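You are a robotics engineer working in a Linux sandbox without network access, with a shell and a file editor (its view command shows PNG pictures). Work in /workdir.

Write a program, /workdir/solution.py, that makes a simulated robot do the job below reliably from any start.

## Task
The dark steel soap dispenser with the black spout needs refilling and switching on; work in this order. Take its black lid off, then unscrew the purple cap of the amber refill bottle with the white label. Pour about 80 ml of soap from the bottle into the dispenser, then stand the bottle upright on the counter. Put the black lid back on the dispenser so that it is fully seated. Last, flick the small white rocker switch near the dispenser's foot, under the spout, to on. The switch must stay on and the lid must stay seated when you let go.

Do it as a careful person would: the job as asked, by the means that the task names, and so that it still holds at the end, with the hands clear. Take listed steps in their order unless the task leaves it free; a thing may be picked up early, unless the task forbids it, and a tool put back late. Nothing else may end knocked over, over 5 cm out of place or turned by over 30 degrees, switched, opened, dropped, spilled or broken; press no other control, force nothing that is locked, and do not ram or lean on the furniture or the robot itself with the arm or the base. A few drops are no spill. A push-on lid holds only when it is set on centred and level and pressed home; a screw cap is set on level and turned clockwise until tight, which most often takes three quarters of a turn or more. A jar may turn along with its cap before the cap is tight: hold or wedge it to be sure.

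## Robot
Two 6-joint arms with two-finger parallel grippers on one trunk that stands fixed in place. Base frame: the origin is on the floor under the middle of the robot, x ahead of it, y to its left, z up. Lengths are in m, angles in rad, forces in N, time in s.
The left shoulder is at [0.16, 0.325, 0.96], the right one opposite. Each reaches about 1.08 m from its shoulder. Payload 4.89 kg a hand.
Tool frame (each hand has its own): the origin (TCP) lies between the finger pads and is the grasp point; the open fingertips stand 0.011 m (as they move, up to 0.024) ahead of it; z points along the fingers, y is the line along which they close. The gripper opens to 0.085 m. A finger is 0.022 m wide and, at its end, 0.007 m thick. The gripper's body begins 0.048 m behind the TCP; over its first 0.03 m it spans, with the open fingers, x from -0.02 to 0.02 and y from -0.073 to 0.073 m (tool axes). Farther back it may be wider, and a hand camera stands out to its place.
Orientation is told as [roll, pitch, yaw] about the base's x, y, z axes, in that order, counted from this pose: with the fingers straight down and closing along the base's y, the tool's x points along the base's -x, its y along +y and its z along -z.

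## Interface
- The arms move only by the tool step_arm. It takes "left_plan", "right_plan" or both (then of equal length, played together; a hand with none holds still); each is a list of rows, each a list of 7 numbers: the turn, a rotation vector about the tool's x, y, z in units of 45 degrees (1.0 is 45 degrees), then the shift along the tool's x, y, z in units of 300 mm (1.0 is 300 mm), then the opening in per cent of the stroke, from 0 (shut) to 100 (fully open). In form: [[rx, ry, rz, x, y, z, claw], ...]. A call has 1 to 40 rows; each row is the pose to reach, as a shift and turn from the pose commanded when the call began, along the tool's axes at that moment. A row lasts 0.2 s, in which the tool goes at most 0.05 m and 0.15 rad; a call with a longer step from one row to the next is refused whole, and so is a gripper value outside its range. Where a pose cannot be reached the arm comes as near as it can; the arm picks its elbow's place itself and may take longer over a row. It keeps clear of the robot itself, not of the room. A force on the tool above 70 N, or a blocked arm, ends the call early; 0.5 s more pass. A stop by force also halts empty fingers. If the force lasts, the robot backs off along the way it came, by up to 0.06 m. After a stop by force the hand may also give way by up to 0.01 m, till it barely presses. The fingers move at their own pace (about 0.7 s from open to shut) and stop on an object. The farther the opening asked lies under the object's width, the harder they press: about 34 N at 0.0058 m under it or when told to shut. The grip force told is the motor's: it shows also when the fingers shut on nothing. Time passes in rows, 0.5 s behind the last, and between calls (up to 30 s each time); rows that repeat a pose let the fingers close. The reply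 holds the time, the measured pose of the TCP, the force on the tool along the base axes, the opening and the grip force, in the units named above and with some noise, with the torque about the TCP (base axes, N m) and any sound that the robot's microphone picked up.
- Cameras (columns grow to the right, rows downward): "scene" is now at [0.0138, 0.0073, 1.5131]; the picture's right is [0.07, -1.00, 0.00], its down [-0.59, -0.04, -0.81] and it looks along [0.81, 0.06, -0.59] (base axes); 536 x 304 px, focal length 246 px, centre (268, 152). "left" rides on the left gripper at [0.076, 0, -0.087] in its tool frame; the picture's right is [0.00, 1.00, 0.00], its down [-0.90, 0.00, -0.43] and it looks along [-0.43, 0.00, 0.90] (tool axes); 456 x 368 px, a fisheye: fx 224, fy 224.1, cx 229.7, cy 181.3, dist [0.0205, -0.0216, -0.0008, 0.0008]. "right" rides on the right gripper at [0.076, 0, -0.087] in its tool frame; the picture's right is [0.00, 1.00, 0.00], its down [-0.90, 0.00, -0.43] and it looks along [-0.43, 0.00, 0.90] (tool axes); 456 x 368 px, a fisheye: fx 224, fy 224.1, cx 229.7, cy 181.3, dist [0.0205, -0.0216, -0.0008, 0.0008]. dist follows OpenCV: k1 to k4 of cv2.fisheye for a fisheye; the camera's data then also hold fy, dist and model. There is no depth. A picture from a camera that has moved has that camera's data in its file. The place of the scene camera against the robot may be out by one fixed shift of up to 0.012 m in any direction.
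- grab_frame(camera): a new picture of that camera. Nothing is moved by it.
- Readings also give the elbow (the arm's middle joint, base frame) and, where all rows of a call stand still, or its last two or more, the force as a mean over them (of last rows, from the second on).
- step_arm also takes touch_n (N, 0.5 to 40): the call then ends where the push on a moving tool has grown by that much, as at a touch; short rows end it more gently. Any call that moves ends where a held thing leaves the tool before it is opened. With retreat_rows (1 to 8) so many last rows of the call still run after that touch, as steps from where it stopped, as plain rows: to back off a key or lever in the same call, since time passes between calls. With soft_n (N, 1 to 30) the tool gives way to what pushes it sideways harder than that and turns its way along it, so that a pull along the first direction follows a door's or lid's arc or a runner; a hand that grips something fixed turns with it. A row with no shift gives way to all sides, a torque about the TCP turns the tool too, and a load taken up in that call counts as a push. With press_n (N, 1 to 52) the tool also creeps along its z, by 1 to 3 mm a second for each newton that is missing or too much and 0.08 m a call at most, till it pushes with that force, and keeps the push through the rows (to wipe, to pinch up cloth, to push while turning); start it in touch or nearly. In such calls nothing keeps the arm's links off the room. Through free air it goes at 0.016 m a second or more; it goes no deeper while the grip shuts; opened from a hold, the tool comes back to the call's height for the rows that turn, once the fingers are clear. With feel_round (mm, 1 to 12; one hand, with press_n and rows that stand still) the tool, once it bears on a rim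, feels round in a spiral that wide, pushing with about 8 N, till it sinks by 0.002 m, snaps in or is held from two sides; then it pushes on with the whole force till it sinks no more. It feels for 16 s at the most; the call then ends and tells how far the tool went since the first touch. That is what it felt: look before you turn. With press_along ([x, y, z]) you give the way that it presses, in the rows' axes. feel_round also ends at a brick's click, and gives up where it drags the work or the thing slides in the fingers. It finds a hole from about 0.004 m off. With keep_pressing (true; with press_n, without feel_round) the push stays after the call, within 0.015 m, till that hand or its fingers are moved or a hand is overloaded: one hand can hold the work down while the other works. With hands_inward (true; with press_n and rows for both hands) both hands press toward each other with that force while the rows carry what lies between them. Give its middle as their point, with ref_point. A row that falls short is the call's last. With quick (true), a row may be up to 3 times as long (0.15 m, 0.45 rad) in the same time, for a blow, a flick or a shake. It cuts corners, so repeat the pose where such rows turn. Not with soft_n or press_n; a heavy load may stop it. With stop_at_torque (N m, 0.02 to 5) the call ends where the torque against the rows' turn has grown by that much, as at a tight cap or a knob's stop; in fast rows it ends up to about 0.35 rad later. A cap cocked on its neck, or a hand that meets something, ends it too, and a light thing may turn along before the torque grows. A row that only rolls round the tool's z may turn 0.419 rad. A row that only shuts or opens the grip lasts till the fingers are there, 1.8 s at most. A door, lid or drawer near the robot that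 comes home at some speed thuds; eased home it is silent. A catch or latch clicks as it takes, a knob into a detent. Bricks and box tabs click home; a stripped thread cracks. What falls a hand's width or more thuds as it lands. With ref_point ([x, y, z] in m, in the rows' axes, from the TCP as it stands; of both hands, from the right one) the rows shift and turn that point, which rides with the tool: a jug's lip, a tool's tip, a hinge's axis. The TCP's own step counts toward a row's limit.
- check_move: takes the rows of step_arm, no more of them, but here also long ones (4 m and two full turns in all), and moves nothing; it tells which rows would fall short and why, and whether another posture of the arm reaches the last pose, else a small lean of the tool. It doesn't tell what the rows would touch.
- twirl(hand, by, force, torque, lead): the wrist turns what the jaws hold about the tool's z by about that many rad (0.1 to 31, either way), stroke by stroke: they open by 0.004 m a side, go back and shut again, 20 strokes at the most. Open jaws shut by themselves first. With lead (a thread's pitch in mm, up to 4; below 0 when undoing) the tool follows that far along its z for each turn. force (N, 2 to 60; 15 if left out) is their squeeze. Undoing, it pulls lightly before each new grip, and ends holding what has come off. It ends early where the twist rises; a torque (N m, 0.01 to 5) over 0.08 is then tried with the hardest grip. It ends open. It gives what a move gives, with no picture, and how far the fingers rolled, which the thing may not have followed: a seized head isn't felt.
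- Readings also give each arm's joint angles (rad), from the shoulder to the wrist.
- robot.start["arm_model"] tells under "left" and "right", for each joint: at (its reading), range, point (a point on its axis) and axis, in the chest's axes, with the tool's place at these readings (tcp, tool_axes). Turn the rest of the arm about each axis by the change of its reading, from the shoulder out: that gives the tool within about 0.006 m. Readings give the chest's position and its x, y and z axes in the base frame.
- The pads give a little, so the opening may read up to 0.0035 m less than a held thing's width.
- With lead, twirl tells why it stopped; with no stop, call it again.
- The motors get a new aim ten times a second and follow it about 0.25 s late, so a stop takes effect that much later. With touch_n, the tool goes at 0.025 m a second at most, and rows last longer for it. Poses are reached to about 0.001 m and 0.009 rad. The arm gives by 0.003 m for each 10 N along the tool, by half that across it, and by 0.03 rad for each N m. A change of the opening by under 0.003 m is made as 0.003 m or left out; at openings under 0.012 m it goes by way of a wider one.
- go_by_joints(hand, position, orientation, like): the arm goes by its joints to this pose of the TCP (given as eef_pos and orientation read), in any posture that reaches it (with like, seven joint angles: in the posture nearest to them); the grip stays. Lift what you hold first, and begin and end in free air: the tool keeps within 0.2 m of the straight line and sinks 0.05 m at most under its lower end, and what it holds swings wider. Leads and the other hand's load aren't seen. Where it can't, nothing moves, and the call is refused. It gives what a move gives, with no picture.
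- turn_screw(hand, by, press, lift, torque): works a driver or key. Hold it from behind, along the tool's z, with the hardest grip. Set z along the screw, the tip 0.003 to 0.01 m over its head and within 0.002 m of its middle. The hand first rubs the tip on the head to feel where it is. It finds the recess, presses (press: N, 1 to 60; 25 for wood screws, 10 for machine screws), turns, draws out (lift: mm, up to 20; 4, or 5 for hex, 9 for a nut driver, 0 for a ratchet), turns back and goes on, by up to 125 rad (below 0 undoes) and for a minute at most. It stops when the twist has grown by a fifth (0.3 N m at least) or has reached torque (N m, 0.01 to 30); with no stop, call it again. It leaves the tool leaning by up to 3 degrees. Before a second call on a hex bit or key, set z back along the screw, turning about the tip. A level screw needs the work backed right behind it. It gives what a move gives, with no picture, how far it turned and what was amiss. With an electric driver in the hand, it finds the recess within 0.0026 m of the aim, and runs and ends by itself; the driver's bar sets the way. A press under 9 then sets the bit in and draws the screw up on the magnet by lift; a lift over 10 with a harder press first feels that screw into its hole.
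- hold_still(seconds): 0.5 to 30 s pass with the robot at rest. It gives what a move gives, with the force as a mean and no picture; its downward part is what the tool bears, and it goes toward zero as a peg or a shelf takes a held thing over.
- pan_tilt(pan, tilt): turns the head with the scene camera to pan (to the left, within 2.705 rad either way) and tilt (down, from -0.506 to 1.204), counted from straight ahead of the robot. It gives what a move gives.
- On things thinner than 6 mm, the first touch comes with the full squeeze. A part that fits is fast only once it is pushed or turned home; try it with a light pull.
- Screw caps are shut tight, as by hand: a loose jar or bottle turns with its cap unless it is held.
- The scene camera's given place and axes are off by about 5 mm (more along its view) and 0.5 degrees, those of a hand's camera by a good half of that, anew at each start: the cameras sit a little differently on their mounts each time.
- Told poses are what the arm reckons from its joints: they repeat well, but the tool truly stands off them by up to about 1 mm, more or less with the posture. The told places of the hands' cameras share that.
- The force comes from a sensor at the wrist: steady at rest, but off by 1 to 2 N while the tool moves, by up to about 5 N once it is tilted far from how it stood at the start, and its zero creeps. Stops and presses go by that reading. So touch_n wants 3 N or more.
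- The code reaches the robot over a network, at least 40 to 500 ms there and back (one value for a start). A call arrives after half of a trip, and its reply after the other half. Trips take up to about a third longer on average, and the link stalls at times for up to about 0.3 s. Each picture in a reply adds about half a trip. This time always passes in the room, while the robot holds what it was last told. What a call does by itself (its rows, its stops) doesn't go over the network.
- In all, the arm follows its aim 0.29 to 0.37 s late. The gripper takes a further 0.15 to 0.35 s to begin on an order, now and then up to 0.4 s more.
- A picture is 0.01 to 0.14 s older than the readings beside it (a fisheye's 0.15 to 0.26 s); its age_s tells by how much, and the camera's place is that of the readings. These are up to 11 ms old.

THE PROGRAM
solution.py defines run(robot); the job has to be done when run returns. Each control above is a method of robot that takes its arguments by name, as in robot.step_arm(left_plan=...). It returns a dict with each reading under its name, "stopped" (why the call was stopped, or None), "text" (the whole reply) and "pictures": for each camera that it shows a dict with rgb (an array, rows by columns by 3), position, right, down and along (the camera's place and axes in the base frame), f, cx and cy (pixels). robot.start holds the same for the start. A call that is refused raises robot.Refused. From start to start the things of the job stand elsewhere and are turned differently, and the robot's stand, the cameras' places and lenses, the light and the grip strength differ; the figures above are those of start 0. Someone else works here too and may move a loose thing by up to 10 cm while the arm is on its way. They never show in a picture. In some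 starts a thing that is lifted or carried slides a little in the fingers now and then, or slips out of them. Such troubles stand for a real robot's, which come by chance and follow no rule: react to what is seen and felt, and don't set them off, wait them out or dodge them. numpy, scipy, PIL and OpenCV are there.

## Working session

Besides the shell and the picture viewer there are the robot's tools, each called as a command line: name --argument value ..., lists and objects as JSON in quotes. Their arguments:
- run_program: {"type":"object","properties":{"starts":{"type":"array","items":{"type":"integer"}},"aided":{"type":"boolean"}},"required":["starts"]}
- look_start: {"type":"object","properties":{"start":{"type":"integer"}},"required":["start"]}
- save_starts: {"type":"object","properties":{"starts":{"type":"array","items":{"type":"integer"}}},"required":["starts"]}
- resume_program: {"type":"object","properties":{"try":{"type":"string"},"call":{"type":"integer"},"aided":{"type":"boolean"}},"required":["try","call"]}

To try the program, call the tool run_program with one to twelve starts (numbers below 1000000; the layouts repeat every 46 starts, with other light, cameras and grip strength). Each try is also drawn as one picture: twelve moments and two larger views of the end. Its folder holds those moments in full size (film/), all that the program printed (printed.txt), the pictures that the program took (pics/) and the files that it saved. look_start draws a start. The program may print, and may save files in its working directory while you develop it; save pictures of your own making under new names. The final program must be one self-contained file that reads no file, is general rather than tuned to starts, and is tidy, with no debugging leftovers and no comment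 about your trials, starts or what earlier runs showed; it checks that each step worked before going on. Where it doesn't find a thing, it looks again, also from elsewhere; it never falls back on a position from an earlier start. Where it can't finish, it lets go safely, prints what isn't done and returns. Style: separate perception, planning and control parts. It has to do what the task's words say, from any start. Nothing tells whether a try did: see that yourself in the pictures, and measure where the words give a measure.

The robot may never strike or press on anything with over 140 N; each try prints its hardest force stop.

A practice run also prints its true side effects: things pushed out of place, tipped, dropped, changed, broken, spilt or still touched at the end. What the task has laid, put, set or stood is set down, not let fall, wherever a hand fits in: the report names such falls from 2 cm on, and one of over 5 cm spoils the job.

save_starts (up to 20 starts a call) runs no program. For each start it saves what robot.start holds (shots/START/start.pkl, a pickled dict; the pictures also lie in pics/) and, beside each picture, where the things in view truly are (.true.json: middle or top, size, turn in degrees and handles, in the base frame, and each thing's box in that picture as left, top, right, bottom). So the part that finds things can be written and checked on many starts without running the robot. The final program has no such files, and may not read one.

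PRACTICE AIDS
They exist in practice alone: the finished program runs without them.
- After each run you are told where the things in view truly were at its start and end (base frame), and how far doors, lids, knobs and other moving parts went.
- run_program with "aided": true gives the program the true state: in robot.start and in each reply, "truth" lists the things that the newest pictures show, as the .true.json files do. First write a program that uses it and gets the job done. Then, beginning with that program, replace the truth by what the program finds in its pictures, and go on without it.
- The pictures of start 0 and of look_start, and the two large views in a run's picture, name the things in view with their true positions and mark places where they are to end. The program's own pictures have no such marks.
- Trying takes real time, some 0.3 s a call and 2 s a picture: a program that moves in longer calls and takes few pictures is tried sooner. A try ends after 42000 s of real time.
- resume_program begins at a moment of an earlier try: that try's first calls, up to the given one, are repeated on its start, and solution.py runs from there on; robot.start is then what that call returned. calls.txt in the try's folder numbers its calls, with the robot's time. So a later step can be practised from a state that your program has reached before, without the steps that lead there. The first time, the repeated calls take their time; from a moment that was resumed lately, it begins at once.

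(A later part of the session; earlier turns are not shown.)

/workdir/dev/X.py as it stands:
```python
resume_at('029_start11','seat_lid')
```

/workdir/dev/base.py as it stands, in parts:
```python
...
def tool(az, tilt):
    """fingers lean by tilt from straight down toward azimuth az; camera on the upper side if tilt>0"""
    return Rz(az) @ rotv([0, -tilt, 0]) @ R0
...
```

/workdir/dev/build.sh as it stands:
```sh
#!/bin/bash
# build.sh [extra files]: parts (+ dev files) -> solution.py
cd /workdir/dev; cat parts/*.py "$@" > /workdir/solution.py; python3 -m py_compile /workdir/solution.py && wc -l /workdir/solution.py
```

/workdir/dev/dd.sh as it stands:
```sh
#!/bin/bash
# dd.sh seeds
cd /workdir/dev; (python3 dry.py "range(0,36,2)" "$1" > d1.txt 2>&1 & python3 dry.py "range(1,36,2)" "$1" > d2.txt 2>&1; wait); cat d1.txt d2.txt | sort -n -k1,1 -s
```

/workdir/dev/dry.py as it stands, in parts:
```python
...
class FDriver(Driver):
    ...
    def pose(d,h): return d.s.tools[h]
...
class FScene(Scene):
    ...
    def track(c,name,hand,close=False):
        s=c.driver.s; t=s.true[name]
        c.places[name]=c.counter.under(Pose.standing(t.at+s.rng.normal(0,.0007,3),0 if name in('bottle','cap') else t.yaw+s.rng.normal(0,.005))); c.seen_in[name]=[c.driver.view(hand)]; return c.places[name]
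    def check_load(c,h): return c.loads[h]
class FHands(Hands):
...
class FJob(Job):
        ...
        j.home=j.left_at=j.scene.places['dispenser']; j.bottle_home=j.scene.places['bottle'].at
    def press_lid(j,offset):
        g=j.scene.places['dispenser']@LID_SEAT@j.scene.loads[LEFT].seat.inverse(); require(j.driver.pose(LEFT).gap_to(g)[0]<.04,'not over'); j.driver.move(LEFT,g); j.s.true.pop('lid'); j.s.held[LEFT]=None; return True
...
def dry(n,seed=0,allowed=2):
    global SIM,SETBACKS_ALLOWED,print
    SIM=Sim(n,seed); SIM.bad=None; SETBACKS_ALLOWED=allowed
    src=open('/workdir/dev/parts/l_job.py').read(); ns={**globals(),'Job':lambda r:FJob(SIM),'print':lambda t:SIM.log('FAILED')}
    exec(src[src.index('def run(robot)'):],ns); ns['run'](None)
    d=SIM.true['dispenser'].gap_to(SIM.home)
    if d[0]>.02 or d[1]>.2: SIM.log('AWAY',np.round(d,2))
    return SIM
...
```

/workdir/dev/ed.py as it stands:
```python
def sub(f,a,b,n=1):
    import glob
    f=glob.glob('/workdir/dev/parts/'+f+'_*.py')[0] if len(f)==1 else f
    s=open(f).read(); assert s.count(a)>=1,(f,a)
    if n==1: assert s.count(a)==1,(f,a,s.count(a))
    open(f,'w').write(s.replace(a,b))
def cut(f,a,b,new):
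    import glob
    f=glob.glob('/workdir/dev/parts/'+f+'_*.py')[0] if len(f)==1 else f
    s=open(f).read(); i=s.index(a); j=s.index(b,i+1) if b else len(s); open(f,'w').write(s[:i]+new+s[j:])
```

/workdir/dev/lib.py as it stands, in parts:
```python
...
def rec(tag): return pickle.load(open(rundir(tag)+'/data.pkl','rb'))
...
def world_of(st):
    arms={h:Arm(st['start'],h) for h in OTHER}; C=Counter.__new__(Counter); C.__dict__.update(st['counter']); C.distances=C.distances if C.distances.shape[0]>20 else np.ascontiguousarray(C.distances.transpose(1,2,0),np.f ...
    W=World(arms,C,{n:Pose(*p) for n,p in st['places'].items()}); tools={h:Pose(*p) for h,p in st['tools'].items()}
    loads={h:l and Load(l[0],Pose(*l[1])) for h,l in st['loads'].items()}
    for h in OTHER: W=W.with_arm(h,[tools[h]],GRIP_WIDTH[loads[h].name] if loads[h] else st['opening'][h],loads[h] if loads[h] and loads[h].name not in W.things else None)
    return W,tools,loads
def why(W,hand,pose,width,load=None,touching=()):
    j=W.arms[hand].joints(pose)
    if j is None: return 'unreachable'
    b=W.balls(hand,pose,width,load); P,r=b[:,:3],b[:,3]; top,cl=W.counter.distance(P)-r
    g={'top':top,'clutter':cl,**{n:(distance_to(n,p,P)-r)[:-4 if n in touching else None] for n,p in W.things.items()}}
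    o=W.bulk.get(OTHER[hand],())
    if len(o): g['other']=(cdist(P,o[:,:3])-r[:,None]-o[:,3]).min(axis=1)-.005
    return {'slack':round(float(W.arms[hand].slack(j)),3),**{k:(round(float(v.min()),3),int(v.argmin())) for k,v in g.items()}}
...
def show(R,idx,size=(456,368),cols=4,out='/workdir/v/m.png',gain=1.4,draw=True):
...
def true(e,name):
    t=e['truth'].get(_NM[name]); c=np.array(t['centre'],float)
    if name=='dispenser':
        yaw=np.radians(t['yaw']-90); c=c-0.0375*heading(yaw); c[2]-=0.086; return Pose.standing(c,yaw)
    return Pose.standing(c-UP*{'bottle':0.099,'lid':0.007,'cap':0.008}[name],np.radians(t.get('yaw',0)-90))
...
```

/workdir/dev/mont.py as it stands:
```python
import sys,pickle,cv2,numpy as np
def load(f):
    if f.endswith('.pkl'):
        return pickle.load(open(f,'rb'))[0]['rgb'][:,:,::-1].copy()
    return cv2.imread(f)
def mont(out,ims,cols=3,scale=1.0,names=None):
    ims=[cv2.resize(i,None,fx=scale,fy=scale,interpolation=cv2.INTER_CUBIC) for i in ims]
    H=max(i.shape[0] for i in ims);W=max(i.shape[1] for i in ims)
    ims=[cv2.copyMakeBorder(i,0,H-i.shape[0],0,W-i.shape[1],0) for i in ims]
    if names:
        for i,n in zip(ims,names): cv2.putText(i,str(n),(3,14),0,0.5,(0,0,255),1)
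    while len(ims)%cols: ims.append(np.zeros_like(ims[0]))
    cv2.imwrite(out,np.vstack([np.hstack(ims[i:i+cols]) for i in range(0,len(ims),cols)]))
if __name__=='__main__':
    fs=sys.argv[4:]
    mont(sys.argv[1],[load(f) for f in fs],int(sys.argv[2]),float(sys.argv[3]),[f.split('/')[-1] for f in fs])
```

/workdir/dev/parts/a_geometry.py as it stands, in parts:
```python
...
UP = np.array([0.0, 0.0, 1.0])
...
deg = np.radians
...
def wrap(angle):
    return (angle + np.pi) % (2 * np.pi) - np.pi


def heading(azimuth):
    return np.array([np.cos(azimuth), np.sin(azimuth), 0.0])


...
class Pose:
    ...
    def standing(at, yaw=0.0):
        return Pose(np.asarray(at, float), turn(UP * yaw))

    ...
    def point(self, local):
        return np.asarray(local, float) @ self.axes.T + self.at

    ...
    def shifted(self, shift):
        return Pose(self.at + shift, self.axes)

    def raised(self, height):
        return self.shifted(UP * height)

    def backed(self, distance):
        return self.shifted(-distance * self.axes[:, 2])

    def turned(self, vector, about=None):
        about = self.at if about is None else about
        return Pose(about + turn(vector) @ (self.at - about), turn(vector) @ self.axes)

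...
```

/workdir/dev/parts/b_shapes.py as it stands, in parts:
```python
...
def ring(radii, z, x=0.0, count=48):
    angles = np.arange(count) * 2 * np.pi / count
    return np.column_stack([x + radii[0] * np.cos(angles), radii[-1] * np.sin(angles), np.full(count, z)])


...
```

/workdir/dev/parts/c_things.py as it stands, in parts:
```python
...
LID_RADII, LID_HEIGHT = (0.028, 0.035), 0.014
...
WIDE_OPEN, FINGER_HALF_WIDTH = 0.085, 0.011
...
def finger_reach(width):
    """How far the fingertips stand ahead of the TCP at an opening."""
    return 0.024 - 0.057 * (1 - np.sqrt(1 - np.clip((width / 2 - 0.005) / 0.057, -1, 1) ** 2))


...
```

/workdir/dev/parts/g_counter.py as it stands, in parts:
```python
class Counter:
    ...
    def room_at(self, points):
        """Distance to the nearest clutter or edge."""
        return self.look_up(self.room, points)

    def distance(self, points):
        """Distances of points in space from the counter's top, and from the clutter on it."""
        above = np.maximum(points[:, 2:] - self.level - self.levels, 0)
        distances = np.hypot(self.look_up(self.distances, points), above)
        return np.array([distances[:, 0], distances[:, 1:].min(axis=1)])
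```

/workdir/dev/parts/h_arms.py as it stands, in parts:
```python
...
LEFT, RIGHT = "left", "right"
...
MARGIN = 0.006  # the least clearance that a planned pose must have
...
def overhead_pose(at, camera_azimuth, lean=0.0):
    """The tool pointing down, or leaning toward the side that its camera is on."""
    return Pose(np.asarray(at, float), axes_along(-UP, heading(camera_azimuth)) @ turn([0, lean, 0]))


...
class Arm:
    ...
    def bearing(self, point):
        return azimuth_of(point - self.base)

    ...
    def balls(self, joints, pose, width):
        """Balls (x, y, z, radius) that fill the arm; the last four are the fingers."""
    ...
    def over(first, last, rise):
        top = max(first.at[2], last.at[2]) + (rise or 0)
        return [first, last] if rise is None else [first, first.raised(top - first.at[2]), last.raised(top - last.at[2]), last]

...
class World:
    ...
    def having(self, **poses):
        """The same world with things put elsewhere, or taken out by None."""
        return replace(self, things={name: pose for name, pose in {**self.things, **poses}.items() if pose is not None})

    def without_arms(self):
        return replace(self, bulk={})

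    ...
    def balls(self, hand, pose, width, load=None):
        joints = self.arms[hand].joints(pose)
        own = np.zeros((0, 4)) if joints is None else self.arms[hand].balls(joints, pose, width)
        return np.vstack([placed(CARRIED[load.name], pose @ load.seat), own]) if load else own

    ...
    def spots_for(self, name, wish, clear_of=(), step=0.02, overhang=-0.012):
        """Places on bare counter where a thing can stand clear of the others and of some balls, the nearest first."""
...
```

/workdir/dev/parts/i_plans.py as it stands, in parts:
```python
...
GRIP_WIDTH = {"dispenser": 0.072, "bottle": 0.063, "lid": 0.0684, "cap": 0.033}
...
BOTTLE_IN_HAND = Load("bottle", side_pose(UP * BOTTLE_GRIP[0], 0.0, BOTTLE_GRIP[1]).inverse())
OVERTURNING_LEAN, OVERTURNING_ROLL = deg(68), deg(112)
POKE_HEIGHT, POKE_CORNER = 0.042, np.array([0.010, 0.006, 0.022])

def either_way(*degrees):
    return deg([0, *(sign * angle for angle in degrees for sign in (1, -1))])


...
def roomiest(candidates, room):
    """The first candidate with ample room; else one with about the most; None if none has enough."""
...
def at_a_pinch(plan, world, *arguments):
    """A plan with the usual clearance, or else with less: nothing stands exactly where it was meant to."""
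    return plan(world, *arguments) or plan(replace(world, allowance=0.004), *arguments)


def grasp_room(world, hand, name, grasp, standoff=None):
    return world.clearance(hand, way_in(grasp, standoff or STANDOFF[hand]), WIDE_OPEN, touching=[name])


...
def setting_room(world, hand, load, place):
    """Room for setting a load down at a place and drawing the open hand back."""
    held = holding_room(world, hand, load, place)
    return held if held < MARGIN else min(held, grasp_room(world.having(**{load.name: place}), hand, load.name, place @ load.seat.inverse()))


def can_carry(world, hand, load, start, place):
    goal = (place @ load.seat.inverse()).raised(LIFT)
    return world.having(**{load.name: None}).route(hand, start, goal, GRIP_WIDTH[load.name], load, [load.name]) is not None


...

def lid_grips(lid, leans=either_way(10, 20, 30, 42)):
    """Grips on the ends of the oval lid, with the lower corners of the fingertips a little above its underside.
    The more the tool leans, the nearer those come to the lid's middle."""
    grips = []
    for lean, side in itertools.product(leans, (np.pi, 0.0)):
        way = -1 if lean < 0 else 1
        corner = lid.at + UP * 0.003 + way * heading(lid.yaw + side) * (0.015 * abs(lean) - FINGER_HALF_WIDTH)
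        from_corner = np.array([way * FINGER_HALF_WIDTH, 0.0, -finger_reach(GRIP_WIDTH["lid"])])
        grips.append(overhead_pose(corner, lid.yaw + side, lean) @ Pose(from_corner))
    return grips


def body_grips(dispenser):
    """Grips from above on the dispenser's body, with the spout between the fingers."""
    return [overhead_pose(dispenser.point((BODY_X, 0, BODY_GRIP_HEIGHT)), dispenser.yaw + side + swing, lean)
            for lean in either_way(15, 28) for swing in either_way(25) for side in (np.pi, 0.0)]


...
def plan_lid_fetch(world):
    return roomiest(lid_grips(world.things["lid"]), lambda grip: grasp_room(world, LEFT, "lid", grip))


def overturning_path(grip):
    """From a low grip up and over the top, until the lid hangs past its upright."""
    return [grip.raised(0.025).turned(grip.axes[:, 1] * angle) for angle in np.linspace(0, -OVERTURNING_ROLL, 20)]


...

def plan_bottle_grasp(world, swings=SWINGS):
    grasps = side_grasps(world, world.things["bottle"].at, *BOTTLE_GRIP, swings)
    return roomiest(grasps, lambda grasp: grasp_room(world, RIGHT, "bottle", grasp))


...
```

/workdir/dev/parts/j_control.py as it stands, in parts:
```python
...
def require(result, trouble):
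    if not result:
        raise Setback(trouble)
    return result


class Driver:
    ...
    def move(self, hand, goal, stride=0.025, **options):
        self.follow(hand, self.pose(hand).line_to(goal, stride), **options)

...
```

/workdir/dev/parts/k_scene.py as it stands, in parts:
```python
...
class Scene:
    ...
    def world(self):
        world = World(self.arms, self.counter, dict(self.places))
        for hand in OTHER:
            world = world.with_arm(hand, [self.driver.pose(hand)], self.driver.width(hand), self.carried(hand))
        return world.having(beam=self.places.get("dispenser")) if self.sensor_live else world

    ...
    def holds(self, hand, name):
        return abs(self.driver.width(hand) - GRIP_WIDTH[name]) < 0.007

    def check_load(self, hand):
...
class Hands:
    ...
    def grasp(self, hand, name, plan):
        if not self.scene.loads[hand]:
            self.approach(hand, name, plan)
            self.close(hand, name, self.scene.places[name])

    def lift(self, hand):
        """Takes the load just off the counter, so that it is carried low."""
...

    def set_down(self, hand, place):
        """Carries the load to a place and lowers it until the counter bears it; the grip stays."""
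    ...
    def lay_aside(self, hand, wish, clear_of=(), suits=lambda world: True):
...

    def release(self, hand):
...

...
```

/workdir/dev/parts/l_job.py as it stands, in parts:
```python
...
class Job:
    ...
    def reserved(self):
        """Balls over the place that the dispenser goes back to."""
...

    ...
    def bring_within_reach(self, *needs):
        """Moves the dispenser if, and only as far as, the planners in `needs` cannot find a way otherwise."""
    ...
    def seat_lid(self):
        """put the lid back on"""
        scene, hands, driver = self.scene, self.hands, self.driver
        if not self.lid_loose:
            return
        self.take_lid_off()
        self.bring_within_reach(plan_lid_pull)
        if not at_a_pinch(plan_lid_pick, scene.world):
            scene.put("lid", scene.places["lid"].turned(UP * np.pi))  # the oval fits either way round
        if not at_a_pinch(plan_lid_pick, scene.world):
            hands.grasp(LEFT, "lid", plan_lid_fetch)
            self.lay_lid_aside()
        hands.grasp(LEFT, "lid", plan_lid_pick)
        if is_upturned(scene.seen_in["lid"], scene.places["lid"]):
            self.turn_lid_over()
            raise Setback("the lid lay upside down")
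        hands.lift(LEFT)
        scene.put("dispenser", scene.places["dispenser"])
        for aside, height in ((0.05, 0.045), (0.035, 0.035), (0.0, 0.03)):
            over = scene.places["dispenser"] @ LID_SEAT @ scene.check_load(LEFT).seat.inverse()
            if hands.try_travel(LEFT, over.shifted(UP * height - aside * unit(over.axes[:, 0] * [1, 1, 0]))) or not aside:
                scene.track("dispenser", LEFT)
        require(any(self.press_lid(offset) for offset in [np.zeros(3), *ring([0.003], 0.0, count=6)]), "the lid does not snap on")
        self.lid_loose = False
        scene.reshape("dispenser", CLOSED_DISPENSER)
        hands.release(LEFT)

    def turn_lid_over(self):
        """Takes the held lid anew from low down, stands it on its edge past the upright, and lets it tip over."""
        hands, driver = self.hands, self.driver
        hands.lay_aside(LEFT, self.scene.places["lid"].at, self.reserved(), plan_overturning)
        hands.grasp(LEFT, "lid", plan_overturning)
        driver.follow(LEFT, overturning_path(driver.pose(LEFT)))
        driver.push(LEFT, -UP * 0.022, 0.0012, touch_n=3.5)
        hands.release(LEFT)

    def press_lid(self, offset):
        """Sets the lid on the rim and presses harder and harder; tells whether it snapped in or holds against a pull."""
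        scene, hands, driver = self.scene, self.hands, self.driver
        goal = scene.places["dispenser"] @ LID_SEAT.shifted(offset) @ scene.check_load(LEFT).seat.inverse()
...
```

```bash
cd /workdir/dev; cat > x.py <<'E'
exec(open('lib.py').read())
R=rec('030_start11'); st=[s for n,name,s in R['states'] if name=='setback'][0]
W,tools,loads=world_of(st); W=W.having(lid=None).without_arms()
for xy in ((.74,.36),(.76,0),(.75,-.06)):
  spot=np.r_[xy,.8747]; print(xy,W.counter.room_at(spot))
  for az in range(-90,91,30):
    g=lid_grips(Pose.standing(spot,deg(az)),[OVERTURNING_LEAN])[1]; p=overturning_path(g); out=[]
    for q in (g,g.backed(.065),p[7],p[12],p[-1].raised(-.017),p[-1].raised(-.017).backed(.065)):
        w=why(W,LEFT,q,.085); 
        if isinstance(w,str): out.append(w[:5]); continue
        w['top']=(W.counter.distance(W.balls(LEFT,q,.085)[:-4,:3])[0]-W.balls(LEFT,q,.085)[:-4,3]).min()
        k=min(w,key=lambda k:np.ravel(w[k])[0]); out.append(f'{k[:4]} {np.ravel(w[k])[0]:.3f}')
    print('  ',az,out)
E
python3 x.py
```

```text
(0.74, 0.36) 0.07
   -90 ['clut -0.018', 'clut -0.018', 'clut -0.015', 'clut 0.040', 'cap -0.003', 'slac 0.017']
   -60 ['clut -0.005', 'clut 0.012', 'clut -0.000', 'clut 0.017', 'clut 0.011', 'disp 0.011']
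   -30 ['slac 0.018', 'slac 0.023', 'clut 0.017', 'clut 0.009', 'clut -0.026', 'unrea']
   0 ['slac -0.001', 'slac -0.001', 'slac 0.002', 'slac 0.001', 'clut -0.017', 'unrea']
   30 ['slac 0.008', 'slac 0.010', 'slac 0.018', 'clut -0.013', 'clut -0.039', 'clut -0.032']
   60 ['slac -0.015', 'slac -0.021', 'clut 0.027', 'clut -0.030', 'clut -0.047', 'clut -0.044']
   90 ['disp -0.022', 'disp -0.020', 'clut 0.032', 'clut -0.001', 'clut -0.014', 'clut -0.018']
(0.76, 0) 0.09
   -90 ['disp -0.019', 'disp -0.031', 'disp -0.008', 'slac 0.054', 'unrea', 'unrea']
   -60 ['disp 0.014', 'disp -0.003', 'disp -0.002', 'slac 0.029', 'unrea', 'unrea']
   -30 ['slac -0.000', 'slac 0.000', 'slac 0.003', 'slac 0.003', 'unrea', 'unrea']
   0 ['slac 0.006', 'slac 0.007', 'slac 0.015', 'slac 0.014', 'unrea', 'unrea']
   30 ['slac -0.009', 'slac -0.014', 'slac 0.044', 'disp 0.023', 'unrea', 'unrea']
   60 ['slac -0.024', 'slac -0.022', 'slac 0.046', 'disp -0.002', 'disp -0.044', 'disp -0.044']
   90 ['unrea', 'unrea', 'slac 0.019', 'disp -0.008', 'disp -0.044', 'disp -0.044']
(0.75, -0.06) 0.08
   -90 ['disp -0.009', 'disp -0.009', 'disp 0.039', 'slac 0.050', 'unrea', 'unrea']
   -60 ['top 0.008', 'slac 0.017', 'slac 0.027', 'slac 0.025', 'unrea', 'unrea']
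   -30 ['slac -0.002', 'slac -0.002', 'slac -0.000', 'slac -0.001', 'unrea', 'unrea']
   0 ['slac 0.008', 'slac 0.010', 'slac 0.019', 'slac 0.018', 'unrea', 'unrea']
   30 ['slac -0.014', 'slac -0.018', 'slac 0.048', 'slac 0.044', 'unrea', 'unrea']
   60 ['slac -0.022', 'unrea', 'slac 0.046', 'slac 0.051', 'disp -0.007', 'disp -0.023']
   90 ['unrea', 'unrea', 'unrea', 'disp 0.050', 'disp -0.024', 'disp -0.019']
```

View /workdir/v/m.png

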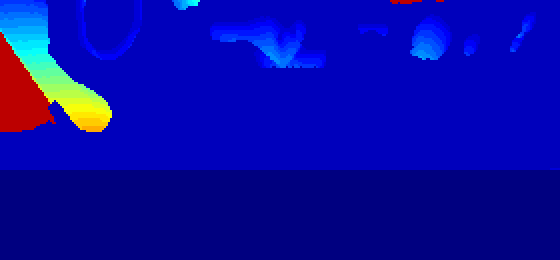

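```bash
cd /workdir/dev; cat > x.py <<'E'
exec(open('ed.py').read())
cut('i','def overturning_path','def plan_bottle_grasp','''def plan_overturning_grip(world):
    grips = lid_grips(world.things["lid"], OVERTURNING_LEANS[:1])
    return roomiest(grips, lambda grip: grasp_room(world, LEFT, "lid", grip))


def plan_overturning(world, load, tool):
    """A place where the held lid stands on its edge, leaning so far that it tips onto its other face when let go."""
    spots = itertools.islice(world.spots_for("lid", tool.at, step=0.03, overhang=-0.02), 120)
    for spot, swing in itertools.product(spots, either_way(15, 30, 45, 60)):
        azimuth = world.arms[LEFT].bearing(spot) + swing
        lid = overhead_pose(spot, azimuth, OVERTURNING_LEANS[1]) @ load.seat
        edge = min(lid.point(ring(LID_RADII, LID_HEIGHT)), key=lambda point: point[2])
        place = lid.shifted(spot + LID_RADII[0] * heading(azimuth) - edge)
        if (setting_room(world, LEFT, load, place) >= MARGIN and plan_lid_fetch(world.having(lid=Pose.standing(spot, azimuth)))
                and can_carry(world, LEFT, load, tool, place)):
            return place
    return None


''')
cut('i','OVERTURNING_LEAN,','POKE_HEIGHT,','OVERTURNING_LEANS = deg([-42, 72])  # of the tool, in taking an upturned lid up and in setting it down\n')
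cut('l','    def turn_lid_over','    def press_lid','''    def turn_lid_over(self):
        """Takes the held lid anew at a slant, stands it on its edge past the upright, and lets it tip over."""
        scene, hands, driver = self.scene, self.hands, self.driver
        hands.lay_aside(LEFT, scene.places["lid"].at, self.reserved(), plan_overturning_grip)
        hands.grasp(LEFT, "lid", plan_overturning_grip)
        load = hands.lift(LEFT)
        driver.move(LEFT, driver.pose(LEFT).raised(LID_RADII[0]), 0.01)
        place = at_a_pinch(plan_overturning, scene.world, load, driver.pose(LEFT))
        hands.set_down(LEFT, require(place, "there is no room to turn the lid over"))
        hands.release(LEFT)

''')
E
python3 x.py; time DROP=1 FLIP=1 Q=500 timeout 560 ./dd.sh "[0]"
```

```text
1 0 764  NUDGE-drop [0.76 0.15] 0.08 SETBACK dropped ['g', 'lay_lid_aside'] |take |unsc b(8,6) |pour b(35,-13) |seat SETBACK no room to reach the lid ['grasp', 'approach'] |seat SETBACK no room to reach the lid ['grasp', 'approach'] FAILED 
2 0 819  b(9,-6) NUDGE-drop [0.82 0.32] 0.067 SETBACK dropped ['g', 'lay_lid_aside'] |take |unsc b(6,4) |pour b(14,-27) |seat SETBACK no room to reach the lid ['grasp', 'approach'] |seat SETBACK no room to reach the lid ['grasp', 'approach'] FAILED 
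3 0 524  NUDGE-drop [1.02 0.27] 0.047 SETBACK dropped ['g', 'lay_lid_aside'] |take |unsc b(33,22) |pour b(32,-28) |seat SETBACK no room to reach the lid ['grasp', 'approach'] |seat SETBACK no room to reach the lid ['grasp', 'approach'] FAILED 
4 0 701  d(3,-46) NUDGE-drop [0.81 0.34] 0.048 SETBACK dropped ['g', 'lay_lid_aside'] |take |unsc b(24,18) |pour b(40,-66) |seat SETBACK no room to reach the lid ['grasp', 'approach'] |seat SETBACK no room to reach the lid ['grasp', 'approach'] FAILED AWAY [0.03 0.8 ] 
5 0 618  d(7,0) NUDGE-drop [0.87 0.41] 0.04 SETBACK dropped ['g', 'lay_lid_aside'] |take |unsc b(9,5) |pour b(20,-13) |seat SETBACK no room to reach the lid ['grasp', 'approach'] |seat SETBACK no room to reach the lid ['grasp', 'approach'] FAILED AWAY [0.07 0.01] 
8 0 618  b(4,-1) NUDGE-drop [0.95 0.31] 0.031 SETBACK dropped ['g', 'lay_lid_aside'] |take |unsc b(18,12) |pour b(25,-49) |seat SETBACK no room to reach the lid ['grasp', 'approach'] |seat SETBACK no room to reach the lid ['grasp', 'approach'] FAILED 
9 0 713  NUDGE-drop [0.88 0.23] 0.135 SETBACK dropped ['g', 'lay_lid_aside'] |take |unsc b(30,21) |pour b(36,-12) |seat SETBACK no room to reach the lid ['grasp', 'approach'] |seat SETBACK no room to reach the lid ['grasp', 'approach'] FAILED 
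13 0 699  NUDGE-drop [0.9  0.27] 0.138 SETBACK dropped ['g', 'lay_lid_aside'] |take |unsc b(8,2) |pour b(9,-13) |seat SETBACK no room to reach the lid ['grasp', 'approach'] |seat SETBACK no room to reach the lid ['grasp', 'approach'] FAILED 
15 0 679  NUDGE-drop [0.9  0.21] 0.135 SETBACK dropped ['g', 'lay_lid_aside'] |take |unsc b(7,-47) b(32,24) |pour b(37,-1) |seat SETBACK no room to reach the lid ['grasp', 'approach'] |seat SETBACK no room to reach the lid ['grasp', 'approach'] FAILED 
17 0 554  NUDGE-drop [0.7  0.11] 0.033 SETBACK dropped ['g', 'lay_lid_aside'] |take |unsc b(37,27) |pour b(44,-36) |seat SETBACK no room to reach the lid ['grasp', 'approach'] |seat SETBACK no room to reach the lid ['grasp', 'approach'] FAILED 
18 0 548  NUDGE-drop [0.79 0.26] 0.122 SETBACK dropped ['g', 'lay_lid_aside'] |take |unsc b(36,26) |pour b(44,-37) |seat SETBACK no room to reach the lid ['grasp', 'approach'] |seat SETBACK no room to reach the lid ['grasp', 'approach'] FAILED 
20 0 748  NUDGE-drop [0.8  0.34] 0.096 SETBACK dropped ['g', 'lay_lid_aside'] |take |unsc b(15,-50) |pour b(21,23) |seat SETBACK no room to reach the lid ['grasp', 'approach'] |seat SETBACK no room to reach the lid ['grasp', 'approach'] FAILED 
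21 0 758  b(12,-9) NUDGE-drop [0.88 0.27] 0.148 SETBACK dropped ['g', 'lay_lid_aside'] |take |unsc b(15,12) |pour b(35,-30) |seat SETBACK no room to reach the lid ['grasp', 'approach'] |seat SETBACK no room to reach the lid ['grasp', 'approach'] FAILED 
24 0 736  d(3,45) NUDGE-drop [0.98 0.29] 0.07 SETBACK dropped ['g', 'lay_lid_aside'] |take |unsc b(35,24) |pour b(58,-43) |seat SETBACK no room to reach the lid ['grasp', 'approach'] |seat SETBACK no room to reach the lid ['grasp', 'approach'] FAILED AWAY [0.03 0.78] 
25 0 629  d(12,-45) NUDGE-drop [0.89 0.38] 0.046 SETBACK dropped ['g', 'lay_lid_aside'] |take |unsc b(34,22) |pour b(63,-46) |seat SETBACK no room to reach the lid ['grasp', 'approach'] |seat SETBACK no room to reach the lid ['grasp', 'approach'] FAILED AWAY [0.12 0.78] 
27 0 582  NUDGE-drop [0.91 0.27] 0.106 SETBACK dropped ['g', 'lay_lid_aside'] |take |unsc b(20,14) |pour b(49,-43) |seat SETBACK no room to reach the lid ['grasp', 'approach'] |seat SETBACK no room to reach the lid ['grasp', 'approach'] FAILED 
28 0 601  NUDGE-drop [1.01 0.26] 0.071 SETBACK dropped ['g', 'lay_lid_aside'] |take |unsc b(18,14) |pour b(21,-5) |seat SETBACK no room to reach the lid ['grasp', 'approach'] |seat SETBACK no room to reach the lid ['grasp', 'approach'] FAILED 
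30 0 557  NUDGE-drop [0.96 0.21] 0.102 SETBACK dropped ['g', 'lay_lid_aside'] |take |unsc b(9,4) |pour b(6,20) |seat SETBACK no room to reach the lid ['grasp', 'approach'] |seat SETBACK no room to reach the lid ['grasp', 'approach'] FAILED 
35 0 626  NUDGE-drop [0.66 0.14] 0.043 SETBACK dropped ['g', 'lay_lid_aside'] |take |unsc b(6,2) |pour b(7,4) |seat SETBACK no room to reach the lid ['grasp', 'approach'] |seat SETBACK no room to reach the lid ['grasp', 'approach'] FAILED 
real	1m8.390s
user	1m49.161s
sys	0m0.474s
```

```bash
cd /workdir/dev; cat > x.py <<'E'
import os; os.environ['DROP']='1'
import sys; sys.argv=sys.argv[:1]
exec(open('dry.py').read())
for n in (1,2,3,4,5,8,9,13,15,17,18,20,21,24,25,27,28,30,35):
    s=dry(n,0,1); W=s.W.having(**{k:v for k,v in s.true.items()}).without_arms(); lid=W.things['lid']
    def ok(W,turns): return [int(any(grasp_room(W,LEFT,'lid',g)>=.002 for g in lid_grips(lid.turned(UP*deg(t))))) for t in turns]
    print(n,(lid.at-W.things['dispenser'].at)[:2].round(2),'cap',(W.things['cap'].at-lid.at)[:2].round(2),ok(W,(0,90,45,135)),'nocap',ok(W.having(cap=None),(0,90)),'none',ok(W.having(dispenser=None,cap=None),(0,90)))
E
python3 x.py
```

```text
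1 [-0.06  0.07] cap [-0.03  0.09] [1, 1, 0, 1] nocap [1, 1] none [1, 1]
2 [0.08 0.17] cap [-0.03 -0.27] [1, 0, 0, 0] nocap [1, 0] none [1, 0]
3 [0.21 0.1 ] cap [-0.27 -0.02] [0, 0, 0, 0] nocap [0, 0] none [0, 0]
4 [-0.05  0.25] cap [-0.09 -0.26] [0, 0, 0, 1] nocap [0, 0] none [0, 0]
5 [0.07 0.16] cap [-0.16 -0.14] [0, 0, 0, 0] nocap [0, 0] none [0, 0]
8 [0.2 0.2] cap [-0.25 -0.11] [0, 0, 0, 0] nocap [0, 0] none [0, 0]
9 [0.06 0.07] cap [-0.16 -0.09] [0, 0, 0, 0] nocap [0, 0] none [1, 1]
13 [0.16 0.1 ] cap [-0.11 -0.2 ] [1, 0, 0, 1] nocap [1, 0] none [1, 1]
15 [0.06 0.12] cap [-0.16 -0.1 ] [0, 0, 0, 1] nocap [0, 0] none [1, 1]
17 [-0.09 -0.05] cap [0.02 0.13] [1, 1, 1, 1] nocap [1, 1] none [1, 1]
18 [0.04 0.07] cap [-0.   -0.17] [0, 0, 0, 1] nocap [0, 0] none [1, 1]
20 [0.07 0.22] cap [ 0.01 -0.17] [1, 1, 1, 1] nocap [1, 1] none [1, 1]
21 [0.06 0.24] cap [-0.17 -0.2 ] [1, 1, 1, 1] nocap [1, 1] none [1, 1]
24 [0.11 0.1 ] cap [-0.22 -0.12] [0, 0, 0, 0] nocap [0, 0] none [1, 0]
25 [0.07 0.12] cap [-0.14 -0.06] [0, 0, 0, 0] nocap [0, 0] none [0, 0]
27 [0.23 0.12] cap [-0.15 -0.25] [0, 1, 0, 1] nocap [0, 1] none [0, 1]
28 [0.21 0.17] cap [-0.23 -0.07] [0, 1, 0, 0] nocap [0, 1] none [0, 1]
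30 [0.12 0.12] cap [-0.24 -0.12] [0, 0, 1, 0] nocap [0, 0] none [0, 0]
35 [-0.09  0.02] cap [ 0.01 -0.11] [1, 1, 1, 1] nocap [1, 1] none [1, 1]
```

```bash
cd /workdir/dev; cat > x.py <<'E'
exec(open('ed.py').read())
sub('l','self.bring_within_reach(plan_lid_pull)','self.bring_within_reach(plan_lid_fetch, plan_lid_pull)')
sub('dry.py',"        s=c.driver.s; t=s.true[name]\n","        s=c.driver.s; t=s.true[name]\n        if name=='lid' and abs(wrap(t.yaw-c.places[name].yaw))>2: t=s.true[name]=t.turned(UP*np.pi)\n")
E
python3 x.py; time DROP=1 FLIP=1 Q=500 timeout 560 ./dd.sh "[0]" | sed 's/SETBACK dropped.*|seat NUDGE-flip/FLIP/; s/SETBACK dropped.*|pour//' | cut -c1-220
```

```text
3 0 532  NUDGE-drop [1.02 0.27] 0.047  b(32,-28) |seat SETBACK the dispenser is out of reach ['g', 'bring_within_reach'] |seat SETBACK the dispenser is out of reach ['g', 'bring_within_reach'] FAILED 
4 0 709  d(3,-46) NUDGE-drop [0.81 0.34] 0.048  b(40,-66) |seat SETBACK the dispenser is out of reach ['g', 'bring_within_reach'] |seat SETBACK the dispenser is out of reach ['g', 'bring_within_reach'] FAILED AWAY [0.03 
5 0 626  d(7,0) NUDGE-drop [0.87 0.41] 0.04  b(20,-13) |seat SETBACK the dispenser is out of reach ['g', 'bring_within_reach'] |seat SETBACK the dispenser is out of reach ['g', 'bring_within_reach'] FAILED AWAY [0.07 0.0
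8 0 626  b(4,-1) NUDGE-drop [0.95 0.31] 0.031  b(25,-49) |seat SETBACK the dispenser is out of reach ['g', 'bring_within_reach'] |seat SETBACK the dispenser is out of reach ['g', 'bring_within_reach'] FAILED 
13 0 707  NUDGE-drop [0.9  0.27] 0.138  b(9,-13) |seat SETBACK the dispenser is out of reach ['g', 'bring_within_reach'] |seat SETBACK the dispenser is out of reach ['g', 'bring_within_reach'] FAILED 
25 0 637  d(12,-45) NUDGE-drop [0.89 0.38] 0.046  b(63,-46) |seat SETBACK the dispenser is out of reach ['g', 'bring_within_reach'] |seat SETBACK the dispenser is out of reach ['g', 'bring_within_reach'] FAILED AWAY [0.1
27 0 590  NUDGE-drop [0.91 0.27] 0.106  b(49,-43) |seat SETBACK the dispenser is out of reach ['g', 'bring_within_reach'] |seat SETBACK the dispenser is out of reach ['g', 'bring_within_reach'] FAILED 
28 0 609  NUDGE-drop [1.01 0.26] 0.071  b(21,-5) |seat SETBACK the dispenser is out of reach ['g', 'bring_within_reach'] |seat SETBACK the dispenser is out of reach ['g', 'bring_within_reach'] FAILED 
30 0 565  NUDGE-drop [0.96 0.21] 0.102  b(6,20) |seat SETBACK the dispenser is out of reach ['g', 'bring_within_reach'] |seat SETBACK the dispenser is out of reach ['g', 'bring_within_reach'] FAILED 
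real	2m16.479s
user	4m11.976s
sys	0m0.382s
```

```bash
cd /workdir/dev; cat > x.py <<'E'
exec(open('ed.py').read())
cut('i','def lid_grips','def body_grips','''def lid_grips(lid, leans=either_way(10, 20, 30, 42), across=False):
    """Grips on the ends of the oval lid, or across it, with the lower corners of the fingertips a little above
    its underside. The more the tool leans, the nearer those come to the lid's middle."""
    grips, width = [], 2 * LID_RADII[0] if across else GRIP_WIDTH["lid"]
    for lean, side in itertools.product(leans, (np.pi, 0.0)):
        way, azimuth = -1 if lean < 0 else 1, lid.yaw + side + across * np.pi / 2
        corner = lid.at + UP * 0.003 + way * heading(azimuth) * (0.015 * abs(lean) - FINGER_HALF_WIDTH)
        from_corner = np.array([way * FINGER_HALF_WIDTH, 0.0, -finger_reach(width)])
        grips.append(overhead_pose(corner, azimuth, lean) @ Pose(from_corner))
    return grips


''')
sub('i','''    return roomiest(lid_grips(world.things["lid"]), lambda grip: grasp_room(world, LEFT, "lid", grip))''','''    """Any grip on the lid where it lies."""
    grips = lid_grips(world.things["lid"]) + lid_grips(world.things["lid"], across=True)
    return roomiest(grips, lambda grip: grasp_room(world, LEFT, "lid", grip))''')
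sub('k','''        return abs(self.driver.width(hand) - GRIP_WIDTH[name]) < 0.007
''','''        narrowest = 2 * LID_RADII[0] if name == "lid" else GRIP_WIDTH[name]
        return narrowest - 0.007 < self.driver.width(hand) < GRIP_WIDTH[name] + 0.007
''')
E
python3 x.py; ./build.sh wrap.py resume.py X.py; time DROP=1 FLIP=1 Q=500 timeout 560 ./dd.sh "[0]" | sed 's/SETBACK dropped.*|seat NUDGE-flip/FLIP/; s/SETBACK dropped.*|pour//' | cut -c1-150
```

```text
2268 /workdir/solution.py
3 0 532  NUDGE-drop [1.02 0.27] 0.047  b(32,-28) |seat SETBACK the dispenser is out of reach ['g', 'bring_within_reach'] |seat SETBACK the dispenser i
4 0 709  d(3,-46) NUDGE-drop [0.81 0.34] 0.048  b(40,-66) |seat SETBACK the dispenser is out of reach ['g', 'bring_within_reach'] |seat SETBACK the di
5 0 626  d(7,0) NUDGE-drop [0.87 0.41] 0.04  b(20,-13) |seat SETBACK the dispenser is out of reach ['g', 'bring_within_reach'] |seat SETBACK the dispe
8 0 626  b(4,-1) NUDGE-drop [0.95 0.31] 0.031  b(25,-49) |seat SETBACK the dispenser is out of reach ['g', 'bring_within_reach'] |seat SETBACK the dis
25 0 637  d(12,-45) NUDGE-drop [0.89 0.38] 0.046  b(63,-46) |seat SETBACK the dispenser is out of reach ['g', 'bring_within_reach'] |seat SETBACK the 
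30 0 565  NUDGE-drop [0.96 0.21] 0.102  b(6,20) |seat SETBACK the dispenser is out of reach ['g', 'bring_within_reach'] |seat SETBACK the dispenser is
real	2m49.702s
user	5m1.645s
sys	0m0.313s
```

resume_program --try "029_start11" --call 135 --aided true

```text
start 11: the program ran to its end; ended at 627 s after 173 calls; force stops 0; side effects: none; picture: runs/031_start11/film.png
truly, at the start (base frame, m): sensor soap dispenser middle [0.794, 0.13, 0.961], turned -84.0 degrees; soap refill bottle middle [0.845, -0.215, 0.974], turned -154.0 degrees; counter top [1.03, -0.33, 0.875], turned -180.0 degrees
truly, at the end (base frame, m): sensor soap dispenser middle [0.796, 0.13, 0.961], turned -84.0 degrees; soap refill bottle middle [0.869, -0.197, 0.974], turned -150.0 degrees; counter top [1.03, -0.33, 0.875], turned -180.0 degrees; dispenser lid middle [0.833, 0.135, 1.032], turned -85.0 degrees; bottle cap middle [0.733, 0.228, 0.883], turned -63.0 degrees; water jug middle [0.844, 0.48, 0.945], turned 44.0 degrees
truly, parts that move: care chest top drawer slides from 0 (shut) to 360 (open) mm: 0 at the start, 0 to 0 on the way, 0 at the end; care chest middle drawer slides from 0 (shut) to 360 (open) mm: 0 at the start, 0 to 0 on the way, 0 at the end; flosser dial turns from 0 (shut) to 160 (open) degrees: 0 at the start, 0 to 0 on the way, 0 at the end; jet button slides from 0 (shut) to 3 (open) mm: -0 at the start, -0 to -0 on the way, -0 at the end; dispenser switch turns from -9 (shut) to 9 (open) degrees: -9 at the start, -9 to 9 on the way, 9 at the end; roller switch turns from -9 (shut) to 9 (open) degrees: -9 at the start, -9 to -9 on the way, -9 at the end; hair dryer switch slides from 0 (shut) to 22 (open) mm: 0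 at the start, 0 to 0 on the way, 0 at the end
```

```bash
cd /workdir/dev; ./lg.sh 031 | cut -c1-200; cat > x.py <<'E'
exec(open('lib.py').read())
R=rec('031_start11')
print([(i,e['truth']['dispenser lid']['tilt']) for i,e in enumerate(R['views'][:24])])
show(R,[5,8,9,10,11,12,13,14],draw=True)
E
python3 x.py
```

```text
#### 031_start11
|seat_l@0
[30 366] load lid v11 s 0.49 sh 0.90 w 0.0697 err [5.3, 4.7, 8.7] yaw 179.7 lean 114.4 seat [13.5, -0.0, 18.8]
[33 374] SETBACK the lid lay upside down ['seat_lid']
[44 398] find dispenser True s 0.61 err [-0.9, -0.4, -0.3] yaw 0.5 lean 0.0
[47 398] find bottle True s 0.89 err [1.5, -1.3, -0.3] yaw lean 0.0
[53 408] find lid True s 0.79 err [0.2, -0.6, -0.3] yaw 177.2 lean 0.0
[59 416] find cap True s 0.92 err [0.3, -0.9, -0.3] yaw lean 0.0
[59 416] recovered|seat_l@59
[73 440] step_arm stopped in row 18 (left hand): the held thing left the tool; the commanded pose is now the ['heard: thud']
[73 440] SETBACK the left hand was stopped: stopped in row 18 (left hand): the held thing left the tool; the commanded pose is now the measured one ['
[85 464] find dispenser True s 0.62 err [-1.1, -0.4, -0.3] yaw 0.7 lean 0.0
[88 464] find bottle True s 0.89 err [1.5, -1.3, -0.3] yaw lean 0.0
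[94 474] find lid True s 0.82 err [1.2, 0.2, -0.3] yaw -177.9 lean 0.0
[100 482] find cap True s 0.88 err [0.8, -1.1, -0.3] yaw lean 0.0
[100 482] recovered|seat_l@100 snap|switch@146 click poke 65.0 10 0.0 True|put_di@169
[(0, 180), (1, 180), (2, 180), (3, 180), (4, 180), (5, 180), (6, 180), (7, 180), (8, 180), (9, 180), (10, 180), (11, 66), (12, 0), (13, 0), (14, 0), (15, 0), (16, 0), (17, 0), (18, 0), (19, 0), (20, 0), (21, 0), (22, 0), (23, 0)]
```

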